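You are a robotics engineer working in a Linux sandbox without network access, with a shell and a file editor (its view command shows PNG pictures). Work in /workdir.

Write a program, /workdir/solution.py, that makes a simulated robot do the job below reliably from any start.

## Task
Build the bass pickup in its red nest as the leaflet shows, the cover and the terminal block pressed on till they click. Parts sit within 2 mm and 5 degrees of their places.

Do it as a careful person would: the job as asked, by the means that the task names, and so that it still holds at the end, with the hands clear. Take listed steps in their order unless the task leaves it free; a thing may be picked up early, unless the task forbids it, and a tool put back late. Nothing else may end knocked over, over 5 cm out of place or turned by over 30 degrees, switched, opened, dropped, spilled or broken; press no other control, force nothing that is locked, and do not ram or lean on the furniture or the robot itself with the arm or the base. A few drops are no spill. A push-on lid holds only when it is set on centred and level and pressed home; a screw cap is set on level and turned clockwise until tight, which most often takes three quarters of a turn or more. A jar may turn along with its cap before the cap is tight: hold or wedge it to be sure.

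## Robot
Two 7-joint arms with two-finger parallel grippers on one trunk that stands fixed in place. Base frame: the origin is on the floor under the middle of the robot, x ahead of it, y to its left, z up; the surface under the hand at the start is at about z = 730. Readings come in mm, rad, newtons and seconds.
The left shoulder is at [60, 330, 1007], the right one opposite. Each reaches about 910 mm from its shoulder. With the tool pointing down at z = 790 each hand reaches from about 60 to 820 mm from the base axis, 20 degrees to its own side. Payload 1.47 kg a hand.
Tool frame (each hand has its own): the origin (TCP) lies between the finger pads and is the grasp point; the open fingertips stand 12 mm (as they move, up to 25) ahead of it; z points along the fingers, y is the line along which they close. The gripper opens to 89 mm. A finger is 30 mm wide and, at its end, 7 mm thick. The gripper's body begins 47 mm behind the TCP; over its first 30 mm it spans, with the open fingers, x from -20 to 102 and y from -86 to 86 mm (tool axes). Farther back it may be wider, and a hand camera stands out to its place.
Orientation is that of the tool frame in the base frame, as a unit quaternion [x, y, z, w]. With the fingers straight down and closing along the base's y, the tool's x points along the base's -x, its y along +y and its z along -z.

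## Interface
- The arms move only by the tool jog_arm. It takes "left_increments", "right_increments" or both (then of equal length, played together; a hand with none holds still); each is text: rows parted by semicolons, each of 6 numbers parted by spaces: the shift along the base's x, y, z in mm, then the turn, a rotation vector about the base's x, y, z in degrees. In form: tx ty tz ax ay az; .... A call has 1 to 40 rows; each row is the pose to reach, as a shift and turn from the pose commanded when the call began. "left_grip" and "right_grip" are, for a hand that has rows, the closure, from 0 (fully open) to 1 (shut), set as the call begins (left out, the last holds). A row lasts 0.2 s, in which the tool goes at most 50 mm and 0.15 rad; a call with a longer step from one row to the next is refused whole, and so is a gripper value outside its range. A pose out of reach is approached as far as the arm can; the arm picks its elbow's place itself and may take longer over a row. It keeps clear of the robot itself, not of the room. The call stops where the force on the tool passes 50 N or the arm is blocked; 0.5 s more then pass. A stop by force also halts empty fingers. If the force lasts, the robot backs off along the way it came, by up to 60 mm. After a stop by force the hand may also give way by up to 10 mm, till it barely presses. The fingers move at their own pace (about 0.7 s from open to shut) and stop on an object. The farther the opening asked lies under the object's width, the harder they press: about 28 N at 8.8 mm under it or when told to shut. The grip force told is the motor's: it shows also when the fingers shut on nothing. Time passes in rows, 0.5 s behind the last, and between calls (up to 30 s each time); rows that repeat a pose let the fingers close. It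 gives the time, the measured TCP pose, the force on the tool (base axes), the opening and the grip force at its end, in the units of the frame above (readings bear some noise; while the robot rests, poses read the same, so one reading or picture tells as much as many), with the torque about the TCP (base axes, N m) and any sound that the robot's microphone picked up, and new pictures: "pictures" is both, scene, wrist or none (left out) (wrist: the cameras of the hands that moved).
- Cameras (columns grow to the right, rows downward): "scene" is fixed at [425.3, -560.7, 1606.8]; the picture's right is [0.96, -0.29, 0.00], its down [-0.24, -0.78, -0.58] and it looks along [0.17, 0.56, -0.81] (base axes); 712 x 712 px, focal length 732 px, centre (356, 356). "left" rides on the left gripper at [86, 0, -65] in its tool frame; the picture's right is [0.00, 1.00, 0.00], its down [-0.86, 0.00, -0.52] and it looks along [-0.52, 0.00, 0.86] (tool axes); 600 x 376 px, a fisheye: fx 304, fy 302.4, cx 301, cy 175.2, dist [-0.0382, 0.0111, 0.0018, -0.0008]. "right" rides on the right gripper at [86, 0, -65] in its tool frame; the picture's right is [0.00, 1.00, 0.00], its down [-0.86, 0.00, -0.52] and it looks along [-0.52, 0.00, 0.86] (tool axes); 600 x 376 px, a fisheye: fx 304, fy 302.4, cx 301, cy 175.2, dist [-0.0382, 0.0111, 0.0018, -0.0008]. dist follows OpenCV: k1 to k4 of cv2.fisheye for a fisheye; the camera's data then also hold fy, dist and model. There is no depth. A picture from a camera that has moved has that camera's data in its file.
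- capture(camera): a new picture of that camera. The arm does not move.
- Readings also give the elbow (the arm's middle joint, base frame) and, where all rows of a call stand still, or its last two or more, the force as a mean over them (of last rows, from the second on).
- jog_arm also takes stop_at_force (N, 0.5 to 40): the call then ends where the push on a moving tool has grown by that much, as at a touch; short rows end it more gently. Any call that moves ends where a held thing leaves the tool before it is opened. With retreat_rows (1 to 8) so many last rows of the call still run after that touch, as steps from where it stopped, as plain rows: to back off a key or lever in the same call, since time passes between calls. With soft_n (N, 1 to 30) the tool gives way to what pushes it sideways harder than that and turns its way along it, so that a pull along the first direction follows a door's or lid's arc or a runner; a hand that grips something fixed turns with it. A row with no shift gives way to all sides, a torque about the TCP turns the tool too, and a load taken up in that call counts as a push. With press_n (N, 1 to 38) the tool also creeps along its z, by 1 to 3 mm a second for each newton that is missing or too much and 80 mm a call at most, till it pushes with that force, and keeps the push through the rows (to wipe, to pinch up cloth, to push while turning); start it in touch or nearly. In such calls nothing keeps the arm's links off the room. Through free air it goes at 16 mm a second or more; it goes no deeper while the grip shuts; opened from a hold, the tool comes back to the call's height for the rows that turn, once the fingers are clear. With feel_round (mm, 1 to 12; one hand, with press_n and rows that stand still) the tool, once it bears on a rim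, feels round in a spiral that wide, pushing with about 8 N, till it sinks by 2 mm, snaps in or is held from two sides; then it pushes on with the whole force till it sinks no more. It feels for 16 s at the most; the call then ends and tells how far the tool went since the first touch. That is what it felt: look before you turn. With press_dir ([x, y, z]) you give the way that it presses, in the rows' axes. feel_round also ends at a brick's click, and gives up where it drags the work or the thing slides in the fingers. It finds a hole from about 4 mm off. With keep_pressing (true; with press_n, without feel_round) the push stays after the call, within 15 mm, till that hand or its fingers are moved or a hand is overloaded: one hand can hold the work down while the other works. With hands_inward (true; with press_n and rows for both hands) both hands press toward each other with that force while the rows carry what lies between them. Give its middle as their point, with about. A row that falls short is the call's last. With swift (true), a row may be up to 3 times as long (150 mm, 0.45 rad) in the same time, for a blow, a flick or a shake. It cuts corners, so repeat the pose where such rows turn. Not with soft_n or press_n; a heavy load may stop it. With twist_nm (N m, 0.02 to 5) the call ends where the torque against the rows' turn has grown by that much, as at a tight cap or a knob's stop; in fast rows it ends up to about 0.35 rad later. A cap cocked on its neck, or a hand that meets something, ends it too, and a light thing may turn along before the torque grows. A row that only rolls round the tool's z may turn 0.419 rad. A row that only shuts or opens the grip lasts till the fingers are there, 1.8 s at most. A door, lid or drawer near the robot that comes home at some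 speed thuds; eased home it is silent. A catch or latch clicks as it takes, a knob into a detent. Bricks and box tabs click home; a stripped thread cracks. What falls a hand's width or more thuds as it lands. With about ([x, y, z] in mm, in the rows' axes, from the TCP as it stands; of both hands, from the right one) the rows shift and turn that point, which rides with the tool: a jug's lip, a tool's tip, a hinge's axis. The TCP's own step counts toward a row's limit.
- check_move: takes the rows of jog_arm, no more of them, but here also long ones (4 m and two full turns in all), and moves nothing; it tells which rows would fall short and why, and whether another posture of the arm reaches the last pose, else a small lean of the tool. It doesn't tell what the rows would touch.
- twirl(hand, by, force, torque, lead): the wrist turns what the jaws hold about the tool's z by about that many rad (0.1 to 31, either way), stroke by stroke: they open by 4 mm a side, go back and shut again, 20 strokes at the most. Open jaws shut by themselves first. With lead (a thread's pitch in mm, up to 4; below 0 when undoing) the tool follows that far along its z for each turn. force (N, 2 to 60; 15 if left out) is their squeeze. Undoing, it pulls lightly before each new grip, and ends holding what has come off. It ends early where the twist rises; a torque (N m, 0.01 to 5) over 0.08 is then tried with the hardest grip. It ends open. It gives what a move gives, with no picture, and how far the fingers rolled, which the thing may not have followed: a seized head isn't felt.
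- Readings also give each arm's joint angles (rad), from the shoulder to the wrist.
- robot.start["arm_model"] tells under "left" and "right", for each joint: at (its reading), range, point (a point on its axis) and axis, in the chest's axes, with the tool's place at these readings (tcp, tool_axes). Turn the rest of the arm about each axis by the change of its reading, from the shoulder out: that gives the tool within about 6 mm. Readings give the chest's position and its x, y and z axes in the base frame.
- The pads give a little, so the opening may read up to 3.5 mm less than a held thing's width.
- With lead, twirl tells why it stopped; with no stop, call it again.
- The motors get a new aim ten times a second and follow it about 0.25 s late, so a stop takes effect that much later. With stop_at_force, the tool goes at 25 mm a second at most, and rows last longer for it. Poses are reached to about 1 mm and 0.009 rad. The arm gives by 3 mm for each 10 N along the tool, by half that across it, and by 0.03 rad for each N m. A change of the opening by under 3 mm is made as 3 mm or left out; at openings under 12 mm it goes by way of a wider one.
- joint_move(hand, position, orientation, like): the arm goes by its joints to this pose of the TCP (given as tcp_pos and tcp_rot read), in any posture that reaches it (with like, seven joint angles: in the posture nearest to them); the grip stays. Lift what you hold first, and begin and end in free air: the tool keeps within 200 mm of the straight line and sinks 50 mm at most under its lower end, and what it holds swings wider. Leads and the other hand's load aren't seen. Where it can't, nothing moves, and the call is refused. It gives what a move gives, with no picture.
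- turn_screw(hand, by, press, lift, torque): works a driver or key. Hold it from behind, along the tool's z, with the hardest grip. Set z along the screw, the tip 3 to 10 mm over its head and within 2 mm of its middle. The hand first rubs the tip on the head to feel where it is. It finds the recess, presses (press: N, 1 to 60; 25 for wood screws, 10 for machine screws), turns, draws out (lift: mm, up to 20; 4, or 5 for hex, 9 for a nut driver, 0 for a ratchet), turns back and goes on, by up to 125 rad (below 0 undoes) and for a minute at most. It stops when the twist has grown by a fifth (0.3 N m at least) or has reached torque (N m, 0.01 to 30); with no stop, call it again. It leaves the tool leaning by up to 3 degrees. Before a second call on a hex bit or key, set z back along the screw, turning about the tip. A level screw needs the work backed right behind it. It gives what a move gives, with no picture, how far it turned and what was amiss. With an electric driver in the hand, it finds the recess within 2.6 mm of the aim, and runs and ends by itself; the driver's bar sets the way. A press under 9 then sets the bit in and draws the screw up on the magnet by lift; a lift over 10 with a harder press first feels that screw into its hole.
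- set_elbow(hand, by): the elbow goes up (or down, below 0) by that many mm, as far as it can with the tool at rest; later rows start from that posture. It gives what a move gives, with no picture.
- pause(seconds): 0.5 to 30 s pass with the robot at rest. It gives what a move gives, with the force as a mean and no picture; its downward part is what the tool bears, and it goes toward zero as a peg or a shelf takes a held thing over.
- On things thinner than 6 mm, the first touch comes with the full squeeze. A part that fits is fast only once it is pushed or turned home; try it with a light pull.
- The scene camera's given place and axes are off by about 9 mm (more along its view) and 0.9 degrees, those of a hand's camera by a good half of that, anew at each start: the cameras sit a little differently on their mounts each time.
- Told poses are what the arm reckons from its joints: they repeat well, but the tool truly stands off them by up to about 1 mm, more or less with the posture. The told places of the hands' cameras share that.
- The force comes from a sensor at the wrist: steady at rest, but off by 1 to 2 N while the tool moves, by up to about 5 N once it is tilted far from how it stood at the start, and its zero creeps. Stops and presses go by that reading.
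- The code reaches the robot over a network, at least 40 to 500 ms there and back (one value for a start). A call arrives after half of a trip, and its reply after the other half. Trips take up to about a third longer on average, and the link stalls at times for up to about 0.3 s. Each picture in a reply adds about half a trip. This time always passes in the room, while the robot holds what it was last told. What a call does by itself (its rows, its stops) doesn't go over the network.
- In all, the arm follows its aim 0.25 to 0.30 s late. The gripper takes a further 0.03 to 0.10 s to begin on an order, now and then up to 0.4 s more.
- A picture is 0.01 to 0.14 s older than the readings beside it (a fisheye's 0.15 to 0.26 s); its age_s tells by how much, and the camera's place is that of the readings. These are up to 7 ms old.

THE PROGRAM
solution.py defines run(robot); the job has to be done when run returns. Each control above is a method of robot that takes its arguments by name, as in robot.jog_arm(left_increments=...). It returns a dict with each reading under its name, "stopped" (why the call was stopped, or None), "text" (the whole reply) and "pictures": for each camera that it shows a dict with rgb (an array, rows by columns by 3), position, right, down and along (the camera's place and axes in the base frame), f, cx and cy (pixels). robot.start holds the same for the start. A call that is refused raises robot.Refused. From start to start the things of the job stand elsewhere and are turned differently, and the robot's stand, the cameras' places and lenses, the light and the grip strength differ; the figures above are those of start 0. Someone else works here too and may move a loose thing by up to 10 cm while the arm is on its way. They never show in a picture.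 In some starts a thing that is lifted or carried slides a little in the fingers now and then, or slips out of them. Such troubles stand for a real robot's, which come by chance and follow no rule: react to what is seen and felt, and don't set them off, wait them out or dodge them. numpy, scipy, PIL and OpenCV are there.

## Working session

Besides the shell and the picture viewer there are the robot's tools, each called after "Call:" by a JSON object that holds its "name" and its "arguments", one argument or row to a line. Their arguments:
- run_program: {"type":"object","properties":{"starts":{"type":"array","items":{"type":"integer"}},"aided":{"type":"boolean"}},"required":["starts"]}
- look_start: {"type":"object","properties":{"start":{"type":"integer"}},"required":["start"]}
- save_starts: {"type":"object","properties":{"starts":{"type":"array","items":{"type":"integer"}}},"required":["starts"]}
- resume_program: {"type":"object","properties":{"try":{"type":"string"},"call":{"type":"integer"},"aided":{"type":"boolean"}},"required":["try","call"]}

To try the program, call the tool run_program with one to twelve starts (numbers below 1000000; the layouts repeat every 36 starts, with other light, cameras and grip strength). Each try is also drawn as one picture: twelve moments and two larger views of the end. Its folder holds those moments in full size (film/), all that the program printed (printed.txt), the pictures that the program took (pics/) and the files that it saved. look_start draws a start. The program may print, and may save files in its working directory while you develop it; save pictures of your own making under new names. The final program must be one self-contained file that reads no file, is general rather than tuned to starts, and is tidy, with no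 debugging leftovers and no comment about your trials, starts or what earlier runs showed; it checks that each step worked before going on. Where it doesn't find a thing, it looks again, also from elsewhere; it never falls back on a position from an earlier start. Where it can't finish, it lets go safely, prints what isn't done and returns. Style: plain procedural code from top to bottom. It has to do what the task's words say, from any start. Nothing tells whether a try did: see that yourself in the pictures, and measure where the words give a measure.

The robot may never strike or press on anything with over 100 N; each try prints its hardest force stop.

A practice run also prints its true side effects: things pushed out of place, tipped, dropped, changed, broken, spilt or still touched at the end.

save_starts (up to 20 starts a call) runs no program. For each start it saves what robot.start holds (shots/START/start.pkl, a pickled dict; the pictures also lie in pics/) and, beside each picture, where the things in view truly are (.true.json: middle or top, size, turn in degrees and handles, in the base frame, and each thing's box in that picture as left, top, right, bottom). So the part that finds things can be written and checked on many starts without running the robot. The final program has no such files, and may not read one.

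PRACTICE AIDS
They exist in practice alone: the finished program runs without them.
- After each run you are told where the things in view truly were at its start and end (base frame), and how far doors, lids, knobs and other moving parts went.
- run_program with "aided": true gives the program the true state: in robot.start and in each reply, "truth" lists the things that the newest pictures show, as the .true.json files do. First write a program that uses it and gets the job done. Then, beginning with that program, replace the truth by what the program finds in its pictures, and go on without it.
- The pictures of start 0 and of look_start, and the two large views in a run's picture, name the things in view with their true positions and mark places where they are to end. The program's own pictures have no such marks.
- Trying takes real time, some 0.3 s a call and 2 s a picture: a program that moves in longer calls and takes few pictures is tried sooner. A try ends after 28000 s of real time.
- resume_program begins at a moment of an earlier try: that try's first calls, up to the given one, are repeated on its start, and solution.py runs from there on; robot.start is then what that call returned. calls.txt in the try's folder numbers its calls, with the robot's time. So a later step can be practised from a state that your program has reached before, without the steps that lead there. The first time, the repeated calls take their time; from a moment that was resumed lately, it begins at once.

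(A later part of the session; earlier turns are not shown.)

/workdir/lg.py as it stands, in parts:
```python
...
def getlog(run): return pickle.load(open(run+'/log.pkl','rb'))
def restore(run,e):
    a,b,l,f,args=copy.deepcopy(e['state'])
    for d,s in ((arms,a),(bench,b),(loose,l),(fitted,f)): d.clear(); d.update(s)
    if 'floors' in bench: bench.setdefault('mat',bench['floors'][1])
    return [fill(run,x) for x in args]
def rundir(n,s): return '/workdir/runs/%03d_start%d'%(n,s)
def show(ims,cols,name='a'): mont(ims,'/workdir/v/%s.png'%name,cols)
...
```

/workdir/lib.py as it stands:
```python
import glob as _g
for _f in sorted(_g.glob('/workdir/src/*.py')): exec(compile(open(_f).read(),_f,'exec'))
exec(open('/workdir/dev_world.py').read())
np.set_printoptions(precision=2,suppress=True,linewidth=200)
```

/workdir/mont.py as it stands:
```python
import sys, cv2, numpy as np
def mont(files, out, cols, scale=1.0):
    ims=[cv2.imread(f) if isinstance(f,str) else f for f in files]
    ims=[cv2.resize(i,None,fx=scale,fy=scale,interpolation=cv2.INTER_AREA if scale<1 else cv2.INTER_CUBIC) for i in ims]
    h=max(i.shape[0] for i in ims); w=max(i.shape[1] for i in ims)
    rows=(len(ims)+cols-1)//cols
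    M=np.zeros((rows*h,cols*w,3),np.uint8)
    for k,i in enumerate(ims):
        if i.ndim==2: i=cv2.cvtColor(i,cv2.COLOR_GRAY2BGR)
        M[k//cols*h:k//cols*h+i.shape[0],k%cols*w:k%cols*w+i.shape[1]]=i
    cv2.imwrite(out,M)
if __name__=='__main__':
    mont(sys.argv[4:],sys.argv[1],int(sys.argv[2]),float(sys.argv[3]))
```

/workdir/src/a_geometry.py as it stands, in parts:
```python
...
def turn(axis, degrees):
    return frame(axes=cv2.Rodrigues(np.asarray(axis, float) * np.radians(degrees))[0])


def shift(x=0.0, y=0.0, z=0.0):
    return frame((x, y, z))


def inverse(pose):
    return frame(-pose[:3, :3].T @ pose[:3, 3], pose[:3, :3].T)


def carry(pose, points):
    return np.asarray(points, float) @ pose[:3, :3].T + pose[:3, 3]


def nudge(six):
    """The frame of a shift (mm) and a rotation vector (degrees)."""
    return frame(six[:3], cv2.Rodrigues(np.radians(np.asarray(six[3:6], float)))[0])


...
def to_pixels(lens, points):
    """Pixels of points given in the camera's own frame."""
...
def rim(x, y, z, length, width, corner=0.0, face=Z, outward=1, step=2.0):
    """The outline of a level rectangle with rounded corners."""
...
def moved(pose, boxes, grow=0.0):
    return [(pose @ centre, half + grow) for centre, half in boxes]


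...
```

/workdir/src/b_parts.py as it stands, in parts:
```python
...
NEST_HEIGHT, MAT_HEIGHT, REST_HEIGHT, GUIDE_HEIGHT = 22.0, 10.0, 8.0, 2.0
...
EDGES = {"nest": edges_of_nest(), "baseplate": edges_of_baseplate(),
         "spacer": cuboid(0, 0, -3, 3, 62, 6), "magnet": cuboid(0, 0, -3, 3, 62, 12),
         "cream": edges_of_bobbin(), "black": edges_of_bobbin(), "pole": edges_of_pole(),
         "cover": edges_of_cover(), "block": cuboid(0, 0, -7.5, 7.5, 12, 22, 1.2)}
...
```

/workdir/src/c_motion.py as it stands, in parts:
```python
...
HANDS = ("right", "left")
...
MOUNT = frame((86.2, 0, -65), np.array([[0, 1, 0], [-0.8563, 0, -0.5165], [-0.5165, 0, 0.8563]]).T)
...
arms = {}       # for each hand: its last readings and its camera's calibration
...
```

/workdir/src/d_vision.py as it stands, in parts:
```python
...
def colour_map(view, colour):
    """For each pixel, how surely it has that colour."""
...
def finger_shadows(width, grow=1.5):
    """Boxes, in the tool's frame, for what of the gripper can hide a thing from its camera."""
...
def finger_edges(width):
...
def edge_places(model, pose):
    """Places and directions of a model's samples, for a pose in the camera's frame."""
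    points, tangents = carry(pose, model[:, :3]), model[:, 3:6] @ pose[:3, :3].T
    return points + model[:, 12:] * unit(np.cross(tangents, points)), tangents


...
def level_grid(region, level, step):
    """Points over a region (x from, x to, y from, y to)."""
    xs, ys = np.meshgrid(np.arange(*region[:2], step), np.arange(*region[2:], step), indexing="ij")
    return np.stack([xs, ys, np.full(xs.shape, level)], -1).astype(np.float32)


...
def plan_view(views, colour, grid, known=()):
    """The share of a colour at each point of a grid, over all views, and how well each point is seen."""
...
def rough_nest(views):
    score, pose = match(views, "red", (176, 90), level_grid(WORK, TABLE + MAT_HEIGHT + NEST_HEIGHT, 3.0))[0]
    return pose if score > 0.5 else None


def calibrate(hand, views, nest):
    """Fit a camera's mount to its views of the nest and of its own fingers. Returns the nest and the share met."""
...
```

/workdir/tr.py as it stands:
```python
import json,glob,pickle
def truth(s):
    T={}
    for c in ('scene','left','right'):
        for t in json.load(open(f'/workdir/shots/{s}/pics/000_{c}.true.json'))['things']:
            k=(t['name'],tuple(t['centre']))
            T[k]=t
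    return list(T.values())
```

```bash
cd /workdir && cat dbg.py drops.py dp1.py lg.py t29.py t30.py summ.py ed.py
```

```text
# ---- development logging
import pickle, copy, time as _time, traceback
np.set_printoptions(precision=2, suppress=True, linewidth=220)
LOG = []; ST = {'t': 0, 'n': 0, 'truth': None, 'call': 0, 'out': None, 'flags': []}
def _six(P): return np.r_[P[:3, 3], turn_between(frame(), P)]
def _p(*a):
    if ST['out'] is None: ST['out'] = open('log.txt', 'w')
    print('%6.1f c%d' % (ST['t'], ST['call']), *a, flush=True, file=ST['out'])
_note = note
def note(reply):
    V = _note(reply)
    for h in arms: arms[h]['force'] = np.array(reply[h + '_force'])
    ST['t'] = reply.get('time_s', 0)
    if reply is not session['robot'].start: ST['call'] += 1
    if reply.get('truth'): ST['truth'] = reply['truth']
    extra = {k[-28:]: reply[k] for k in reply if any(w in k for w in ('sound', 'heard', 'reach', 'micro', 'first touch'))}
    stop = str(reply.get('stopped') or '').split(': ', 1)[-1].split(';')[0].replace('the force on the tool changed by as much as was asked', '')
    if stop or extra:
        h = session.get('hand'); _p('   !', stop[:110], str(extra)[:200] if extra else '', 'F', arms[h]['force'] if h else '', 'w', arms[h]['width'] if h else '')
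    for v in V.values(): v['id'] = ST['call']; v['truth'] = reply.get('truth'); v['time'] = ST['t']
    ST['reply'] = reply
    if 'left_elbow' in reply and reply['left_elbow'][1] > ST.get('elbow', (0,))[0]: ST['elbow'] = (reply['left_elbow'][1], ST['call'])
    return V
def _slim(a):
    if isinstance(a, dict) and 'rgb' in a: return {k: a[k] for k in a if k not in ('rgb', 'light', 'colours')}
    if isinstance(a, (list, tuple)) and a and isinstance(a[0], dict): return [_slim(x) for x in a]
    return a
def _wrap(fn, show=None, keep=False):
    if fn not in globals(): return
    f = globals()[fn]
    def g(*a, **k):
        if keep: state = copy.deepcopy((arms, {k: v for k, v in bench.items() if k != 'bare'}, loose, fitted, [_slim(x) for x in a]))
        r = f(*a, **k)
        if keep: LOG.append({'fn': fn, 'state': state, 'result': r, 't': ST['t'], 'call': ST['call'], 'hand': session.get('hand')})
        if fn == 'map_parts': LOG[-1]['bare'] = bench['bare'].astype(np.uint8); LOG[-1]['loose'] = copy.deepcopy(loose); LOG[-1]['racks'] = copy.deepcopy(bench['racks'])
        if show:
            try: s = show(r, *a, **({} if fn != 'judge' else k))
            except Exception as e: s = 'show failed %r' % e
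            if s: _p(fn, s)
        return r
    globals()[fn] = g
def _tilt(P): return np.degrees(np.arcsin(P[2, 0]))
_wrap('calibrate', lambda r, h, *a: '%s %s %.2f %s' % (h, _six(r[0]), r[1], _six(inverse(MOUNT) @ arms[h]['mount'])))
_wrap('map_parts', lambda r, *a: ' '.join('%s:%s' % (k, ','.join(str(p[:3, 3].round().astype(int)) + ('L' if roll_of(p) else '') for p in v)) for k, v in loose.items()), True)
_wrap('examine', lambda r, v, k, g: '%s #%d ' % (k, v['id']) + ('NONE' if r is None else '%s d%s lean %.0f' % (r[:3, 3], (r - g)[:3, 3], lean(r[:3, 2]))), True)
_wrap('plan', lambda r, n, p: '' if r else '%s NONE at %s' % (n, _six(p)), True)
_wrap('take', lambda r, k, p, m: '%s %s tilt %.0f cost %.1f drop %.1f open %.0f seat %s w %.1f %s' % (k, m['hand'], _tilt(m['take']), m['cost'], m['drop'], m['opening'], m['seat'], arms[m['hand']]['width'], 'FAILED' if r is None else ''), True)
def _sh(r, v, k, held, *a):
    ST['part'] = view_tool(v) @ r[0]
    return '%s #%d %s %.2f' % (k, v['id'], _six(inverse(held) @ r[0]), r[1])
_wrap('sight_held', _sh, True)
def _ss(r, v, n, hid):
    s = '   d%s' % _six(inverse(seat_of(n)) @ r)
    if ST.get('part') is not None:
        q = max(r @ spins_of(kind_of(n)), key=lambda p: np.sum(p[:3, :3] * ST['part'][:3, :3])); s += ' err %s' % _six(inverse(q) @ ST['part']); ST['part'] = None
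    return s
_wrap('sight_seat', _ss, True)
_wrap('sight_fitted', lambda r, v, n: '%s #%d %s %.2f' % (n, v['id'], _six(r[0]), r[1]), True)
_wrap('lower', lambda r, h, g, *a: '%s left %s F %s' % ('touch' if r['stopped'] else 'free', (tool(h) - g)[:3, 3], arms[h]['force']))
_wrap('feel_in', lambda r, n, m, g: '%s %s %s drop %.1f' % (n, r, (tool(m['hand']) - g)[:3, 3], m['drop']))
_wrap('press_home', lambda r, n: '%s %s' % (n, r))
_wrap('insert', lambda r, n, *a: '' if r == 'in' else '%s %s' % (n, r))
_wrap('set_down', lambda r, k, *a: '%s %s' % (k, r))
_wrap('install', lambda r, n: '%s %s ==========' % (n, r))
_wrap('search_near', lambda r, k, *a: '%s %s %s' % (k, r, _six(loose[k][0]) if r else ''))
_wrap('check', lambda r, n: '' if r else n + ' NOT SEATED')
_wrap('judge', lambda r, v, k, *a, **kw: ('%s %s %.2f' % (k, _six(r[1]), r[0])) if kw.get('fallen') else '')
_wrap('candidates', None, True)
_wrap('plan_drag', lambda r, k, p: '%s at %s: %s' % (k, _six(p), r and (r[0], _six(r[1]), r[2])), True)
_run = run
def run(robot):
    t0 = _time.process_time()
    try: _run(robot)
    except Exception:
        _p(traceback.format_exc()); print('CRASH', traceback.format_exc()[-80:])
    _p('cpu %.0f' % (_time.process_time() - t0), 'elbow', ST.get('elbow'), 'nest', bench['nest'][:3, 3] if 'nest' in bench else None)
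    try:
        r = robot.capture(camera='scene'); LOG.append({'fn': 'end', 'truth': r.get('truth'), 'nest': bench.get('nest')})
    except Exception as e: _p('capture', e)
    pickle.dump(LOG, open('log.pkl', 'wb'))


# ---- development only: let parts fall on purpose to exercise the recovery
DROPS = {'todo': None}
_travel0, _install0 = travel, install
def install(name):
    if DROPS['todo'] is None:
        DROPS['rng'] = np.random.default_rng(int(abs(bench['nest'][:3, 3].sum()) * 1e4) % 100000)
    DROPS['todo'] = DROP_PLAN.get(name, 0)
    if name == STOP_AT: raise RuntimeError('test ends')
    return _install0(name)
def travel(hand, goal, opening=None, load=(), look=False):
    if not load or not DROPS['todo'] or np.linalg.norm(goal[:2, 3] - bench['nest'][:2, 3]) > 80:
        return _travel0(hand, goal, opening, load, look)
    DROPS['todo'] -= 1
    width = arms[hand]['width']
    rows = safe_route(hand, goal, hand_boxes(width, width) + list(load))
    far = [np.linalg.norm(r[:2, 3] - goal[:2, 3]) for r in rows]
    at = DROPS['rng'].uniform(0, 120)
    k = max(1, next(i for i, d in enumerate(far) if d <= at))
    jog(hand, rows[:k])
    here = aim(hand); share = DROPS['rng'].uniform(0, 1)
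    mid = frame(here[:3, 3] + share * (rows[k][:3, 3] - here[:3, 3]), here[:3, :3]) if k < len(rows) else here
    jog(hand, [mid] + between(mid, rows[min(k + 1, len(rows) - 1)], 30)[:3], width + 10)
    _p('DROP at %s' % tool(hand)[:3, 3])
    jog(hand, between(aim(hand), raised(aim(hand), 12), 6))
    reply = jog(hand, [aim(hand)] * 2, 0)
    reply['view'] = None
    return reply
DROP_PLAN = {'baseplate': 1, 'spacer 1': 1, 'spacer 2': 1, 'magnet': 1, 'cream bobbin': 1, 'black bobbin': 1}
STOP_AT = 'pole 1'
# replay helpers for logged runs
exec(open('/workdir/dv.py').read())
import json,copy
_idx={}
def pic_file(run,v):
    if run not in _idx:
        _idx[run]=[(f[:-5]+'.png',json.load(open(f))) for f in sorted(glob.glob(run+'/pics/*.json')) if 'true' not in f and 'scene' not in f]
    p=(v['told']@MOUNT)[:3,3]
    c=[(np.linalg.norm(np.array(j['position'])-p),f) for f,j in _idx[run] if v['hand'] in f]
    return min(c)[1]
def fill(run,v):
    if isinstance(v,dict) and 'told' in v and 'fx' in v:
        v=dict(v); v['rgb']=cv2.imread(pic_file(run,v))[...,::-1].copy(); v['light']=(v['rgb'].astype(np.float32)/255)**2.2
        return v
    if isinstance(v,list) and v and isinstance(v[0],dict): return [fill(run,x) for x in v]
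    return v
def getlog(run): return pickle.load(open(run+'/log.pkl','rb'))
def restore(run,e):
    a,b,l,f,args=copy.deepcopy(e['state'])
    for d,s in ((arms,a),(bench,b),(loose,l),(fitted,f)): d.clear(); d.update(s)
    if 'floors' in bench: bench.setdefault('mat',bench['floors'][1])
    return [fill(run,x) for x in args]
def rundir(n,s): return '/workdir/runs/%03d_start%d'%(n,s)
def show(ims,cols,name='a'): mont(ims,'/workdir/v/%s.png'%name,cols)
def overlay(v,point,mm,items,size=400,gam=0.7):
    """items: (model, pose, hiders, colour)"""
    C=camera(v); back=inverse(C); p=carry(back,point); uv=to_pixels(v,p); s=size/(2*mm*304/np.linalg.norm(p))
    im=crop(v,point,mm,size,gam,C)
    for model,pose,hid,col in items:
        P=back@pose
        m=model if hid is None else visible_edges(v,model,P,moved(back@view_tool(v),finger_shadows(v['width']))+moved(back,hid))
        if not len(m): continue
        for q in (uv-to_pixels(v,edge_places(m,P)[0]))*s+size/2:
            if np.abs(q).max()<3000: cv2.circle(im,(int(q[0]*8),int(q[1]*8)),9,col,-1,cv2.LINE_AA,3)
    return im
exec(open('/workdir/lg.py').read())
import sys
def tile(run,e,mm=50,size=330):
    args=restore(run,e); v=args[0]; fn=e['fn']
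    if fn=='examine': k=args[1]; P=e['result'] if e['result'] is not None else args[2]
    elif fn=='sight_held': k=args[1]; P=view_tool(v)@e['result'][0]
    elif fn=='sight_fitted': k=kind_of(args[1]); P=seat_of(args[1])@e['result'][0]
    im=overlay(v,P[:3,3],mm,[(EDGES[k],P,[],(0,255,255))],size)
    c=[t for t in v['truth'] or [] if truth_kind(t)==k]
    if c:
        t=min(c,key=lambda t:np.linalg.norm(np.array(t['centre'])-P[:3,3])); d=P[:3,3]-t['centre']
        cv2.putText(im,'%s #%d d%s tilt %d/%d'%(fn[-6:],v['id'],d.round().astype(int),lean(P[:3,2]),t['tilt']),(3,14),0,0.42,(255,255,255),1)
    return im
def tiles(run,ids,**kw):
    L=getlog(run); return [tile(run,e,**kw) for e in L if e['fn'] in('examine','sight_held','sight_fitted') and e['state'][4][0]['id'] in ids]
if __name__=='__main__':
    ims=[]
    for a in sys.argv[1:]:
        r,s,ids=a.split(':'); ims+=tiles(rundir(int(r),int(s)),list(map(int,ids.split(','))))
    show(ims,4)
exec(open('/workdir/lg.py').read())
def survey_views(run):
    L=getlog(run); e=[e for e in L if e['fn']=='map_parts'][0]; V=restore(run,e)[0]
    for h in HANDS: arms[h]['offset']=np.zeros(3)
    return V
if __name__=='__main__':
    ims=[]
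    for s in (220,222):
        V=survey_views(rundir(18,s)); nest=bench['nest']
        for v in [v for v in V if v['hand']=='right'][-2:]:
            im=v['rgb'][...,::-1].copy(); back=inverse(camera(v))
            for model,P in ((EDGES['nest'],back@nest),(finger_edges(v['width']),inverse(arms['right']['mount']))):
                for q in to_pixels(v,edge_places(model,P)[0]): cv2.circle(im,(int(q[0]*8),int(q[1]*8)),5,(0,255,255),-1,cv2.LINE_AA,3)
            ims.append(im)
    show(ims,2)
# one line per part from the logs
import sys,re,glob
for d in sys.argv[1:]:
    print('==',d); line=''
    for l in open(d+'/log.txt'):
        t=l[:7].strip(); b=l[7:].strip(); b=b.split(' ',1)[1].strip() if ' ' in b else b
        f=lambda s:[float(x) for x in re.findall(r'-?\d+\.?\d*',s)]
        br=re.findall(r'\[([^\]]*)\]',b)
        if b.startswith('take'):
            w=b.split(); line+=' T(%s t%s c%s%s%s)'%(w[2][0],w[4],w[6],'' if w[12]=='True' else ' stage',' FAIL' if 'FAILED' in b else '')
        elif b.startswith('examine'): line+=' xNONE' if 'NONE' in b else ' x' if max(map(abs,f(br[1])))<4 else ' xMOVED'
        elif b.startswith('sight_held'): v=f(br[0]); line+=' h%s'%b.split()[-1][1:]+('(%.1f,%.1f,%.1f)'%(v[0],v[2],v[4]) if max(abs(v[0]),abs(v[2]),abs(v[4]))>1.5 else '')
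        elif b.startswith('lower'): line+=' v%s%.1f'%('T' if 'touch' in b else '',f(br[0])[2])
        elif b.startswith('!'):
            if 'first touch' in b: line+=' feel[%s]%s'%(br[0].replace(' ',''),'' if 'sank' in b else '?'+b[1:30].split('{')[0].strip())
            elif 'heard' not in b: line+=' !'+b[1:60].split(' F ')[0].strip()+'!'
            if 'heard' in b: line+=' HEARD-'+re.search(r"heard': '([^']*)",b).group(1)
        elif b.startswith('feel_in'): v=f(br[0]); line+=' %s(%.1f,%.1f,%.1f/%s)'%('in' if 'True' in b else 'NOTIN',*v,b.split()[-1])
        elif b.startswith('sight_fitted'): v=f(br[0]); line+=' fit(%.1f,%.1f,%.1f;%.1f,%.1f)%s'%(*v[:5],b.split()[-1][1:])
        elif b.startswith('install'): print(t.split('.')[0],b[8:-11].replace(' True','').replace(' bobbin',''),':',line); line=''
        elif b.startswith('plan'): line+=' noplan' if not line.endswith('noplan') else ''
        elif b.split()[:1] and b.split()[0] in('search_near','set_down','press_home','insert','check','map_parts','plan_drag','DROP','note','put'): line+=' '+(b[:40] if b[0]!='m' else 'MAP')
        elif 'Error' in l or b.startswith('cpu'): print(l.strip()[:200])
def sub(path, old, new, n=1):
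    path='/workdir/src/'+path if '/' not in path else path
    s=open(path).read(); assert s.count(old)>=1, (path, old[:60])
    if n==1: assert s.count(old)==1, (path, old[:60], s.count(old))
    open(path,'w').write(s.replace(old,new))
def swap(path, name, new):
    """replace a whole top-level function"""
    import re
    path='/workdir/src/'+path
    s=open(path).read(); m=re.search(r'^def %s\(.*?(?=^\S|\Z)'%name, s, re.S|re.M)
    m=re.search(r'^def %s\((?:.*\n)(?:(?:[ \t].*|)\n)*'%name, s+'\n', re.M); assert m, name
    tail=s[m.end():]
    open(path,'w').write((s[:m.start()]+(new.strip('\n')+'\n\n\n' if new.strip() else '')+tail).rstrip('\n')+'\n')
```

```bash
cd /workdir && cat dv.py; nproc; free -g | head -2; ls -d runs/01[3-8]* | wc -l; for d in runs/01[3-8]*; do echo -n "$(basename $d) "; grep -h calibrate $d/log.txt | sed -e 's/.*calibrate //' | awk '{printf "%s | ", $0}' | sed -e 's/  */ /g' | cut -c1-230; echo; done
```

```text
exec(open('/workdir/lib.py').read())
import pickle,glob,time
from mont import mont
RUNS=sorted(glob.glob('/workdir/runs/00[89]_*'))
def load(run):
    D=pickle.load(open(run+'/data.pkl','rb'))
    for v in D: v['light']=(v['rgb'].astype(np.float32)/255)**2.2
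    return D
def crop(v,point,mm,size=200,gam=0.8,cam=None):
    C=v['told']@MOUNT if cam is None else cam; p=carry(inverse(C),point); uv=to_pixels(v,p); s=size/(2*mm*304/np.linalg.norm(p))
    M=np.array([[-1/s,0,uv[0]+size/2/s],[0,-1/s,uv[1]+size/2/s]])
    im=cv2.warpAffine(v['rgb'],M,(size,size),flags=cv2.INTER_CUBIC|cv2.WARP_INVERSE_MAP)
    return ((im/255)**gam*255).astype(np.uint8)[...,::-1].copy()
def setup(D,verbose=True):
    for h in HANDS: arms[h]={'biases':[],'offset':np.zeros(3),'mount':MOUNT,'tint':mat_tint([v for v in D if v['hand']==h and v['tag']=='survey'])}
    N={}; S={}
    n0=rough_nest([v for v in D if v['tag']=='survey'])
    for h in HANDS:
        V=[v for v in D if v['hand']==h and v['tag'] in('survey','nest')]
        N[h],S[h]=calibrate(h,V,n0)
    bench.clear(); loose.clear(); fitted.clear()
    bench['nest']=N['right'].copy(); bench['nest'][:3,3]=(N['right'][:3,3]+N['left'][:3,3])/2
    for h in HANDS: arms[h]['offset']=bench['nest'][:3,3]-N[h][:3,3]
    V=[v for v in D if v['tag'] in('survey','nest')]
    map_bench(V)
    if verbose:
        m=lambda h:np.r_[(inverse(MOUNT)@arms[h]['mount'])[:3,3],turn_between(frame(),inverse(MOUNT)@arms[h]['mount'])]
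        print('nest',bench['nest'][:3,3],'%.2f %.2f'%(heading(N['right'][:3,0]),heading(N['left'][:3,0])),'off',arms['left']['offset'],'share %.2f %.2f'%(S['right'],S['left']),m('right'),m('left'))
    return V
def drawfit(view,model,pose,size=300,hiders=(),pad=10,gam=0.7):
    back=inverse(camera(view)); P=back@pose
    m=visible_edges(view,model,P,moved(back@view_tool(view),finger_shadows(view['width']))+moved(back,hiders))
    if not len(m): return np.zeros((size,size,3),np.uint8)
    uv=to_pixels(view,edge_places(m,P)[0]); lo=uv.min(0)-pad; hi=uv.max(0)+pad; sc=size/(hi-lo).max()
    M=np.array([[-1/sc,0,hi[0]],[0,-1/sc,hi[1]]])
    im=cv2.warpAffine(view['rgb'],M,tuple(((hi-lo)*sc).astype(int)),flags=cv2.INTER_CUBIC|cv2.WARP_INVERSE_MAP)
    im=((im/255)**gam*255).astype(np.uint8)[...,::-1].copy()
    for q in (hi-uv)*sc: cv2.circle(im,(int(q[0]*8),int(q[1]*8)),6,(0,255,255),-1,cv2.LINE_AA,3)
    return im

from tr import truth
def start_truth(run,D):
    T={}
    for t in truth(int(run.split('start')[1])%36)+[t for v in D[:10] for t in v['truth']]: T[(t['name'],tuple(t['centre']))]=t
    return list(T.values())
2
               total        used        free      shared  buff/cache   available
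Mem:               3           0           3           0           0           3
41
013_start144 right [703.43 -74.47 762.66 0. 0. -89.96] 0.69 [-0.34 1.56 4.38 0.2 0.1 0.08] | left [702.01 -78.34 761.42 -0. -0. -90.02] 0.70 [ 1.43 -7.35 -8.12 0.36 -0.15 -0.22] | 

013_start145 right [652.25 73.82 761.82 -0. -0. -90.17] 0.71 [-3.58 2.69 3.57 -0.08 0.47 0.34] | left [652.25 72.15 761.24 0. 0. -89.99] 0.65 [ 0.28 3.43 -0.71 -0.67 0.52 -0.53] | 

013_start146 right [650.98 24.43 762.42 -0. -0. -90.14] 0.67 [ 3.26 -3.99 -2.67 0.26 0.28 -0.01] | left [652.03 22.16 762.37 0. 0. -89.95] 0.66 [ 3.35 -1.16 2.44 -0.03 0.04 -0.2 ] | 

013_start147 right [653.38 -26.09 762.02 -0. -0. -90.01] 0.67 [ 1. -0.77 -3.83 -0.07 0.33 0.25] | left [652.45 -27.72 761.41 0. 0. -89.94] 0.68 [ 1.06 2.3 1.1 -0.07 0.15 -0.36] | 

013_start148 right [ 703.03 -125.94 762.4 -0. -0. -90.14] 0.67 [ 2.86 0.59 -8.55 0.13 0.33 0.37] | left [ 702.57 -127.42 761.31 -0. -0. -90.14] 0.80 [-4.03 -0.06 3.32 -0.09 -0.49 0.13] | 

013_start149 right [703.05 23.86 762.61 -0. -0. -90.02] 0.72 [-0.77 -1.35 5.12 -0.06 -0.57 0.78] | left [701.95 23.42 760.76 0. 0. -89.92] 0.70 [ 2.97 4.19 -2.61 -0.13 0.26 -0.05] | 

013_start150 right [650.35 -25.8 760.88 0. 0. -89.65] 0.63 [ 2.3 0.43 -0.29 -0.43 0.55 -0.1 ] | left [653.62 -26.99 761.79 0. 0. -89.86] 0.68 [-0.75 0.68 1.32 0.29 0.36 -0.62] | 

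013_start151 right [652.33 72.72 760.57 0. 0. -89.89] 0.71 [-0.67 4.54 -7.36 -1.33 0. -0.56] | left [653.33 72.38 760.83 0. 0. -89.67] 0.68 [ 1.02 -6.57 0.94 0.27 0.16 0.28] | 

014_start148 
015_start152 right [653. 71.47 762.1 -0. -0. -90.21] 0.75 [-5.06 4.78 -1.62 -0.44 0.25 0.01] | left [653.44 74.02 760.52 0. 0. -89.86] 0.74 [ 2.42 5.59 11.18 -0.64 -0.01 -0.12] | 

015_start153 right [703.45 -77.32 762.05 -0. -0. -90.08] 0.67 [ 4.62 -6.87 -1.7 -0.11 0.27 -0.08] | left [703.61 -75.98 760.68 0. 0. -89.77] 0.72 [ 0.47 -3.08 0.83 -0.08 0.24 -0.09] | 

015_start154 right [652.71 -27.58 763.76 -0. -0. -90.04] 0.70 [ 2.35 -1.05 -2.41 -0.08 0.44 0.57] | left [652.95 -27.57 760.54 0. 0. -89.91] 0.67 [ 3.66 3.15 -6.45 0.55 0.32 -0.4 ] | 

015_start155 right [652.52 -27.23 761.97 -0. -0. -90.06] 0.71 [-0.98 3.39 -2.13 0.15 -0.1 0.08] | left [653.59 -27.08 761.47 0. 0. -89.88] 0.67 [ 1.18 -0.3 5. -0.17 -0.38 0.04] | 

015_start156 right [652.14 -76.17 761.87 0. 0. -89.94] 0.72 [ 0.75 3.68 -2.65 0.58 0.07 0.18] | left [652.18 -77.96 761.43 -0. -0. -90.02] 0.64 [-1.56 -2.37 13.04 0.36 0.03 0.23] | 

015_start157 right [ 702.08 -127.32 762.26 -0. -0. -90.07] 0.69 [ 1.37 1.03 -7.11 0.24 0.49 0.36] | left [ 702.8 -126.19 760.7 0. 0. -89.75] 0.68 [-2.08 2.18 8.99 0.2 0.31 -0.49] | 

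015_start158 right [652.66 74.73 762.7 -0. -0. -90.01] 0.70 [ 2.02 1.4 -5.37 0.41 0.45 -0.15] | left [651.58 72.27 761.47 0. 0. -89.96] 0.68 [-0.23 4.48 2.43 -0.46 0.57 0.06] | 

015_start159 right [702.61 73.15 762.28 0. 0. -89.82] 0.77 [ 1.56 4.5 -4.8 0.12 0.54 -0.01] | left [703.27 73.12 760.82 -0. -0. -90.02] 0.73 [ 4.1 0.1 -1.21 0.46 -0.18 -0.16] | 

015_start160 right [ 702.37 -128.06 762.42 -0. -0. -90.25] 0.66 [ 0.27 -4.47 1.49 0.03 0.19 0.5 ] | left [ 703.36 -127.66 760.78 0. 0. -89.78] 0.69 [ 2.32 1.12 1.37 -0.03 -0.28 -0.61] | 

015_start161 right [702.53 74.1 761.88 -0. -0. -90.11] 0.70 [-0.5 2.18 6.8 -0.09 -1.01 -0.12] | left [701.32 73.36 760.62 0. 0. -89.97] 0.71 [-7.89 -1.08 -5.34 0.12 -0.04 -0.22] | 

015_start162 right [703.45 22.65 762.43 -0. -0. -90.12] 0.71 [ -4.49 4.48 -11.57 0.26 -0.08 -0.02] | left [702.15 23.45 761.13 0. 0. -89.89] 0.71 [-0.72 0.26 -1.03 0.65 0.29 -0.61] | 

015_start163 right [652.87 73.43 762.07 0. 0. -89.96] 0.73 [ 3.29 0.97 -2.47 0.25 -0.05 0.12] | left [652.43 73.7 760.51 0. 0. -89.83] 0.67 [ 6.35 3.33 13.55 0.17 0.5 -0.42] | 

016_start152 right [653.09 71.46 762.25 -0. -0. -90.19] 0.71 [-4.95 4.85 -1.67 -0.4 0.21 0.01] | left [653.36 74.25 760.44 0. 0. -89.8 ] 0.75 [ 2.34 5.56 11.21 -0.67 0.03 -0.11] | 

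016_start153 right [703.24 -77.36 762.08 -0. -0. -90.05] 0.68 [ 4.7 -6.83 -1.79 -0.07 0.21 -0.09] | left [703.71 -76.29 760.79 0. 0. -89.91] 0.71 [ 0.95 -3.05 0.81 -0.06 0.05 0. ] | 

016_start154 right [652.66 -27.59 763.76 -0. -0. -90.04] 0.68 [ 2.39 -0.99 -2.33 -0.07 0.45 0.61] | left [652.99 -27.76 760.62 0. 0. -89.98] 0.66 [ 3.93 3.02 -6.41 0.49 0.21 -0.36] | 

016_start155 right [652.68 -27.18 762.42 0. 0. -89.92] 0.70 [-1.35 3.08 -2. -0.04 0.06 0.02] | left [653.96 -26.76 761.39 0. 0. -89.73] 0.69 [ 0.76 -0.35 5.04 -0.21 -0.2 -0.02] | 

016_start156 right [652.25 -76.26 761.83 0. 0. -89.88] 0.71 [ 0.66 3.68 -2.68 0.59 0.09 0.13] | left [652.56 -77.55 761.73 0. 0. -89.82] 0.66 [-2.13 -2.59 13.16 0.22 0.29 0.15] | 

016_start157 right [ 701.8 -127.32 762.29 -0. -0. -90.13] 0.70 [ 1.62 0.95 -7.14 0.2 0.39 0.42] | left [ 702.78 -126.48 760.64 0. 0. -89.96] 0.68 [-1.38 2.03 8.96 0.16 0.03 -0.33] | 

016_start159 right [702.81 73.13 762.33 0. 0. -89.91] 0.78 [ 1.54 4.34 -4.76 0.04 0.55 0.02] | left [703.28 72.82 761.25 0. 0. -89.9 ] 0.72 [ 4.05 0.22 -1.28 0.55 -0.17 -0.2 ] | 

016_start160 right [ 702.51 -127.75 762.1 -0. -0. -90.22] 0.68 [ 0.2 -4.31 1.49 0.12 0.21 0.44] | left [ 702.9 -128.19 761.13 -0. -0. -90.14] 0.65 [ 3.46 1.12 1.4 0.01 -0.74 -0.41] | 

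016_start161 right [702.5 74.44 762. 0. 0. -89.8 ] 0.72 [-1.29 2.06 6.81 -0.18 -0.7 -0.31] | left [701.08 73.2 760.91 0. 0. -89.93] 0.66 [-7.86 -1.05 -5.34 0.14 -0.06 -0.22] | 

016_start162 right [703.17 22.76 762.35 -0. -0. -90.05] 0.72 [ -4.5 4.44 -11.53 0.25 -0.09 -0.09] | left [702.05 23.37 761.39 0. 0. -89.9 ] 0.70 [-0.76 0.25 -1.01 0.63 0.29 -0.63] | 

017_start182 right [653.39 22.93 761.79 -0. -0. -90.05] 0.69 [ -0.22 -8.03 -12.4 -0.06 0.16 -0.21] | left [653.54 22.92 761.18 0. 0. -89.9 ] 0.65 [-1.16 -3.94 3.45 -0.16 0.17 0.05] | 

017_start187 right [653.29 72.55 762.46 0. 0. -89.91] 0.72 [0. 0.49 5.28 0.36 0.1 0.05] | left [652.27 74.1 761.1 0. 0. -89.85] 0.69 [-1.54 -2.44 4.54 0.42 -0.19 -0.02] | 

017_start201 right [652.88 -26.77 762.8 -0. -0. -90.08] 0.68 [-3.51 -3.66 6.05 -0.11 -0.04 -0.14] | left [652.7 -26.16 761.31 0. 0. -89.88] 0.69 [-3.41 0.23 0.57 0.73 -0.23 0.24] | 

017_start208 right [652.73 -27.14 762.24 0. 0. -89.83] 0.67 [-0.25 0.5 -4.83 -0.12 -0.32 0.05] | left [652.61 -26.73 761.45 0. 0. -89.87] 0.68 [-0.42 1.28 6.33 -0.43 -0.04 -0.46] | 

017_start212 right [652.51 72.64 762.67 0. 0. -89.88] 0.74 [ 2.2 -0.43 5.17 0.11 0.21 0.17] | left [653.19 72.67 761.16 0. 0. -89.98] 0.69 [ 0.29 3.34 -0.76 0.07 -0.45 0.21] | 

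018_start216 right [702.23 -77.21 762.56 -0. -0. -90.08] 0.66 [ 2.78 -2.12 6.57 -0.03 0.14 -0.12] | left [702.77 -77.26 760.55 0. 0. -89.89] 0.72 [-2.42 -1.62 -2.67 -0.29 -0.22 0.33] | 

018_start217 right [652.55 73.83 762.4 0. 0. -89.96] 0.71 [ 6.58 -0.46 0.4 0.28 -0.5 -0.14] | left [652.07 71.87 761. -0. -0. -90.27] 0.67 [-6.03 6.34 2.99 0.1 0.42 -0.31] | 

018_start219 right [651.93 -26.01 762.37 0. 0. -89.98] 0.71 [-1.37 -5.27 0.44 0.01 0.27 -0.06] | left [652.99 -27.66 761.28 0. 0. -89.73] 0.64 [ 1.82 -3.14 0.47 0.04 0.06 -0.09] | 

018_start220 right [ 703.44 -127.35 767.93 0. 0. -89.89] 0.63 [-1.76 0.82 2.11 -0.18 0.65 0.13] | left [ 702.29 -126.75 761.42 0. 0. -89.64] 0.73 [-0.51 -0.94 4.44 0.11 0.37 -0.34] | 

018_start222 right [652.47 -27.49 759.99 -0. -0. -90.39] 0.58 [ -0.75 -6.62 -17.97 -0.54 -1.25 -0.02] | left [652.63 -26.46 760.98 0. 0. -89.88] 0.69 [ 2.47 2.98 5.78 0.31 -0.08 0. ] | 
grep: runs/014_start148/log.txt: No such file or directory
```

```bash
cd /workdir && cat lib.py | head -20; cat > t31.py <<'EOF'
exec(open('/workdir/lg.py').read())
import sys
def survey_views(run):
    L=getlog(run); e=[e for e in L if e['fn']=='map_parts'][0]; V=restore(run,e)[0]
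    for h in HANDS: arms[h]['offset']=np.zeros(3); arms[h]['mount']=MOUNT
    return V
_solve=solve
def solve(scene,spread,reaches,colour=None,start=None):
    r=_solve(scene,spread,reaches,colour,start)
    if len(spread)==10: print('   ',r[0],'%.2f'%r[1])
    return r
if __name__=='__main__':
  for a in sys.argv[1:]:
    n,s,h=a.split(':'); V=survey_views(rundir(int(n),int(s))); rough=rough_nest(V[:6]); print(a,rough[:3,3],[v['width'] for v in V if v['hand']==h])
    calibrate(h,[v for v in V if v['hand']==h],rough)
EOF
python3 t31.py 18:220:right 18:222:right 18:220:left 16:154:right 15:163:left 17:182:right
```

```text
import glob as _g
for _f in sorted(_g.glob('/workdir/src/*.py')): exec(compile(open(_f).read(),_f,'exec'))
exec(open('/workdir/dev_world.py').read())
np.set_printoptions(precision=2,suppress=True,linewidth=200)
18:220:right [ 700. -124.  762.] [88.8, 88.8, 88.8, 88.8, 88.8]
    [ 3.39 -1.01 -1.54  0.32 -0.59 -0.41  2.48 -3.79  0.    0.31] 0.54
    [ 0.33  1.22  0.83  0.66  0.11 -0.35  1.31  0.18  0.   -0.02] 0.53
    [-1.76  0.82  2.11 -0.18  0.65  0.13  3.83 -0.38  5.93 -0.2 ] 0.63
18:222:right [655. -28. 762.] [88.8, 88.8, 88.8, 88.8, 88.8]
    [ -5.    -7.3  -21.26  -0.76  -0.25   0.06   2.91   1.36   0.    -0.31] 0.56
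    [ -3.73  -6.15 -19.43  -0.66  -0.58  -0.09   0.45  -1.14   0.     0.11] 0.68
    [ -0.75  -6.62 -17.97  -0.54  -1.25  -0.02   0.41  -1.16  -2.01  -0.08] 0.58
18:220:left [ 700. -124.  762.] [88.8, 88.8, 88.8, 88.8, 88.8]
    [ 0.06 -2.88  2.59 -0.51  0.18  0.11 -0.28 -2.16  0.   -0.25] 0.72
    [-1.16 -2.01  3.52 -0.23  0.54 -0.38  0.34 -0.24  0.    0.77] 0.72
    [-0.51 -0.94  4.44  0.11  0.37 -0.34  0.47  0.14 -0.58  0.6 ] 0.73
16:154:right [649. -25. 762.] [88.8, 88.8, 88.8, 88.8, 88.8]
    [ 5.93 -6.72 -5.84 -1.07 -0.6   0.59  0.11 -2.84  0.   -0.32] 0.55
    [ 4.28 -3.56 -1.28 -0.48 -0.02  0.63  0.69  0.59  0.    0.18] 0.66
    [ 2.39 -0.99 -2.33 -0.07  0.45  0.61  0.7   0.83  1.76  0.28] 0.68
15:163:left [658.  71. 762.] [88.7, 88.7, 88.7, 88.7, 88.7]
    [ 2.92  3.33  6.74  0.13  1.29  0.09  2.91  5.92  0.   -0.02] 0.61
    [ 6.51  3.35 11.75  0.02  0.45 -0.3  -1.75  0.19  0.    0.08] 0.65
    [ 6.35  3.33 13.55  0.17  0.5  -0.42 -1.79  0.35 -1.49  0.19] 0.67
17:182:right [652.  20. 762.] [88.8, 88.8, 88.8, 88.8, 88.8]
    [  0.18  -9.65 -14.93  -0.46  -0.06  -0.     5.49  -1.25   0.    -0.34] 0.54
    [  0.76  -9.44 -13.17  -0.38  -0.11   0.11   0.56  -0.17   0.    -0.14] 0.64
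    [ -0.22  -8.03 -12.4   -0.06   0.16  -0.21   0.55   0.16  -0.21   0.3 ] 0.69
```

```bash
cd /workdir && cat > t32.py <<'EOF'
exec(open('/workdir/t31.py').read().split("if __name__")[0])
res=[]
def solve(scene,spread,reaches,colour=None,start=None):
    r=_solve(scene,spread,reaches,colour,start); res.append((scene,r[0].copy())); return r
ims=[]
for s in (220,222):
    res.clear()
    V=survey_views(rundir(18,s)); rough=rough_nest(V[:6]); V=[v for v in V if v['hand']=='right']
    calibrate('right',V,rough)
    sc,_=res[2]; items=sc(res[1][1])
    for v in V[-2:]:
        im=((v['rgb']/255)**0.7*255).astype(np.uint8)[...,::-1].copy(); im=cv2.resize(im,None,fx=1.5,fy=1.5,interpolation=cv2.INTER_CUBIC)
        for vv,model,P,b in items:
            if vv is v:
                for q in (to_pixels(v,edge_places(model,P)[0])+0.5)*1.5-0.5: cv2.circle(im,(int(q[0]*8),int(q[1]*8)),5,(0,255,255),-1,cv2.LINE_AA,3)
        ims.append(im)
show(ims,2)
EOF
python3 t32.py
```

```text
(no output)
```

View /workdir/v/a.png

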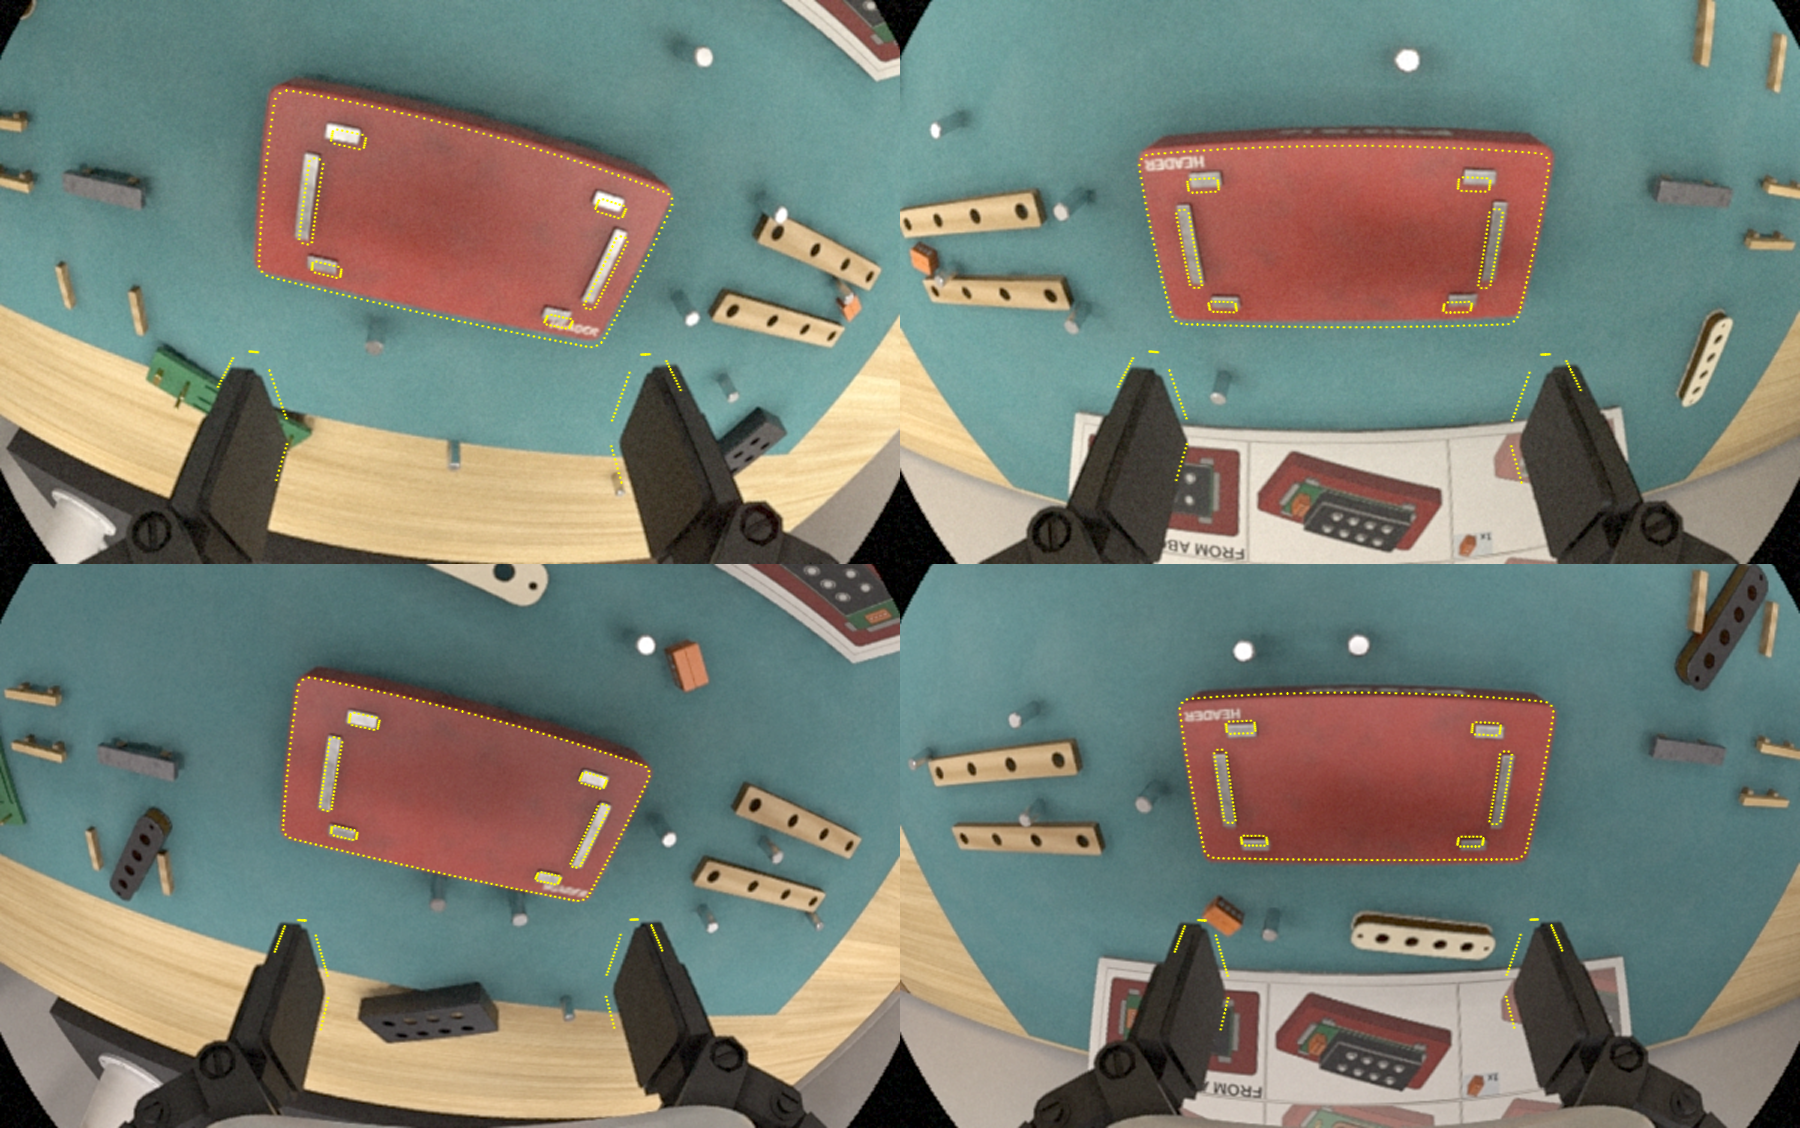

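```bash
cd /workdir && cat > t33.py <<'EOF'
exec(open('/workdir/t31.py').read().split("_solve=solve")[0])
def cal(hand, views, nest, k0=0, z0=0):
    def unpack(n): return MOUNT @ nudge(n[:6]), nest @ nudge(np.r_[n[6:9], 0, 0, n[9]])
    def scene(n, model, fingers=False):
        mount, pose = unpack(n); back = inverse(mount)
        for v in views:
            for c in ('rgb',): colour_map(v,'red')
        W=[{**v,'fx':v['fx']*(1+n[10]/100),'fy':v['fy']*(1+n[10]/100)} for v in views]
        items = [(v, model, back @ inverse(v["told"]) @ pose, moved(back, finger_shadows(v["width"], 4))) for v in W]
        return items + [(v, finger_edges(v["width"]), back, []) for v in W if fingers]
    body = np.vstack([rim(0, 0, -1.9, 176, 90, 6, step=4), rim(0, 0, -NEST_HEIGHT, 176, 90, 6, face=-Z, step=4)])
    spread = np.array([4, 4, 7, 0.6, 0.6, 0.6, 9, 9, 0, 4, 4])
    n, s = solve(lambda t: scene(t, body), spread, (16, 12, 8, 5, 3), "red"); out=[(n.copy(),s)]
    arms[hand]["mount"], nest = unpack(n)
    label = level_grid((66, 84, -43, -36), 0, 1.0)
    nest = min([nest, nest @ turn(Z, 180)], key=lambda pose: plan_view(views[-2:], "red", carry(pose, label))[0].mean())
    nest, n[6:10] = nest @ shift(2), 0
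    n, s = solve(lambda t: scene(t, EDGES["nest"]), spread, (4, 3), start=n); out.append((n.copy(),s))
    spread[8] = 3
    n, s = solve(lambda t: scene(t, EDGES["nest"], True), spread, (8, 6, 4, 3, 2, 1.5), start=n); out.append((n.copy(),s))
    return out
if __name__=='__main__':
  for a in sys.argv[1:]:
    n,s,h=a.split(':'); V=survey_views(rundir(int(n),int(s))); rough=rough_nest(V[:6]); V=[v for v in V if v['hand']==h]
    print(a,[V[0][k] for k in ('fx','fy','cx','cy')])
    for n,s in cal(h,V,rough): print('   ',n,'%.2f'%s)
EOF
python3 t33.py 18:220:right 18:222:right 18:220:left 16:154:right 15:163:left 17:182:right
```

```text
18:220:right [304.0, 302.4, 301.0, 175.2]
    [ 3.29 -1.03 -1.97  0.31 -0.57 -0.38  2.47 -3.79  0.    0.3   0.18] 0.54
    [-1.12  0.7  -3.96  0.54  0.49 -0.3   1.14  0.59  0.    0.07  1.89] 0.57
    [-1.95  2.24  0.45 -0.12  0.7   0.02  3.86 -0.38  8.54 -0.07 -0.35] 0.62
18:222:right [304.0, 302.4, 301.0, 175.2]
    [ -4.73  -8.08 -16.55  -0.97  -0.32   0.05   2.82   1.35   0.    -0.3   -1.78] 0.57
    [ -3.29  -6.11 -15.81  -0.65  -0.69  -0.18   0.35  -1.13   0.     0.19  -1.57] 0.69
    [-5.1  -4.32 -6.05 -0.18 -0.3  -0.14  0.47 -0.28 -1.58  0.18 -4.59] 0.65
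18:220:left [304.0, 302.4, 301.0, 175.2]
    [ 0.52 -2.61  3.46 -0.43  0.1  -0.15 -0.33 -2.12  0.    0.04 -0.41] 0.71
    [-1.19 -2.1   4.18 -0.26  0.55 -0.38  0.3  -0.2   0.    0.48 -0.3 ] 0.72
    [-0.52 -1.49  6.7  -0.22  0.39 -0.3   0.2  -0.16  0.6   0.27 -1.55] 0.75
16:154:right [304.0, 302.4, 301.0, 175.2]
    [  2.87  -5.22 -15.05  -0.7    0.     0.75   0.21  -2.98   0.    -0.4    3.28] 0.59
    [ 4.06 -3.18 -2.61 -0.37  0.02  0.65  0.67  0.43  0.    0.25  0.49] 0.65
    [ 2.55 -1.11 -1.34 -0.15  0.4   0.64  0.84  0.67  2.23  0.32 -0.66] 0.68
15:163:left [304.0, 302.4, 301.0, 175.2]
    [ 3.87  5.72 -0.68  0.69  1.01  0.07  2.56  5.87  0.   -0.15  3.04] 0.67
    [ 6.19  3.48 13.03  0.06  0.55 -0.3  -2.1   0.15  0.    0.21 -0.62] 0.65
    [ 6.47  3.24 14.98  0.06  0.48 -0.36 -2.19  0.28 -0.58  0.29 -1.13] 0.70
17:182:right [304.0, 302.4, 301.0, 175.2]
    [  1.14 -10.07  -7.56  -0.6   -0.28  -0.06   5.33  -1.3    0.    -0.32  -2.85] 0.59
    [  1.54 -10.45  -8.44  -0.65  -0.31   0.06   0.42  -0.19   0.    -0.15  -1.99] 0.66
    [-0.03 -8.83 -8.51 -0.49  0.09 -0.21  0.5  -0.1   1.82  0.22 -2.47] 0.72
```

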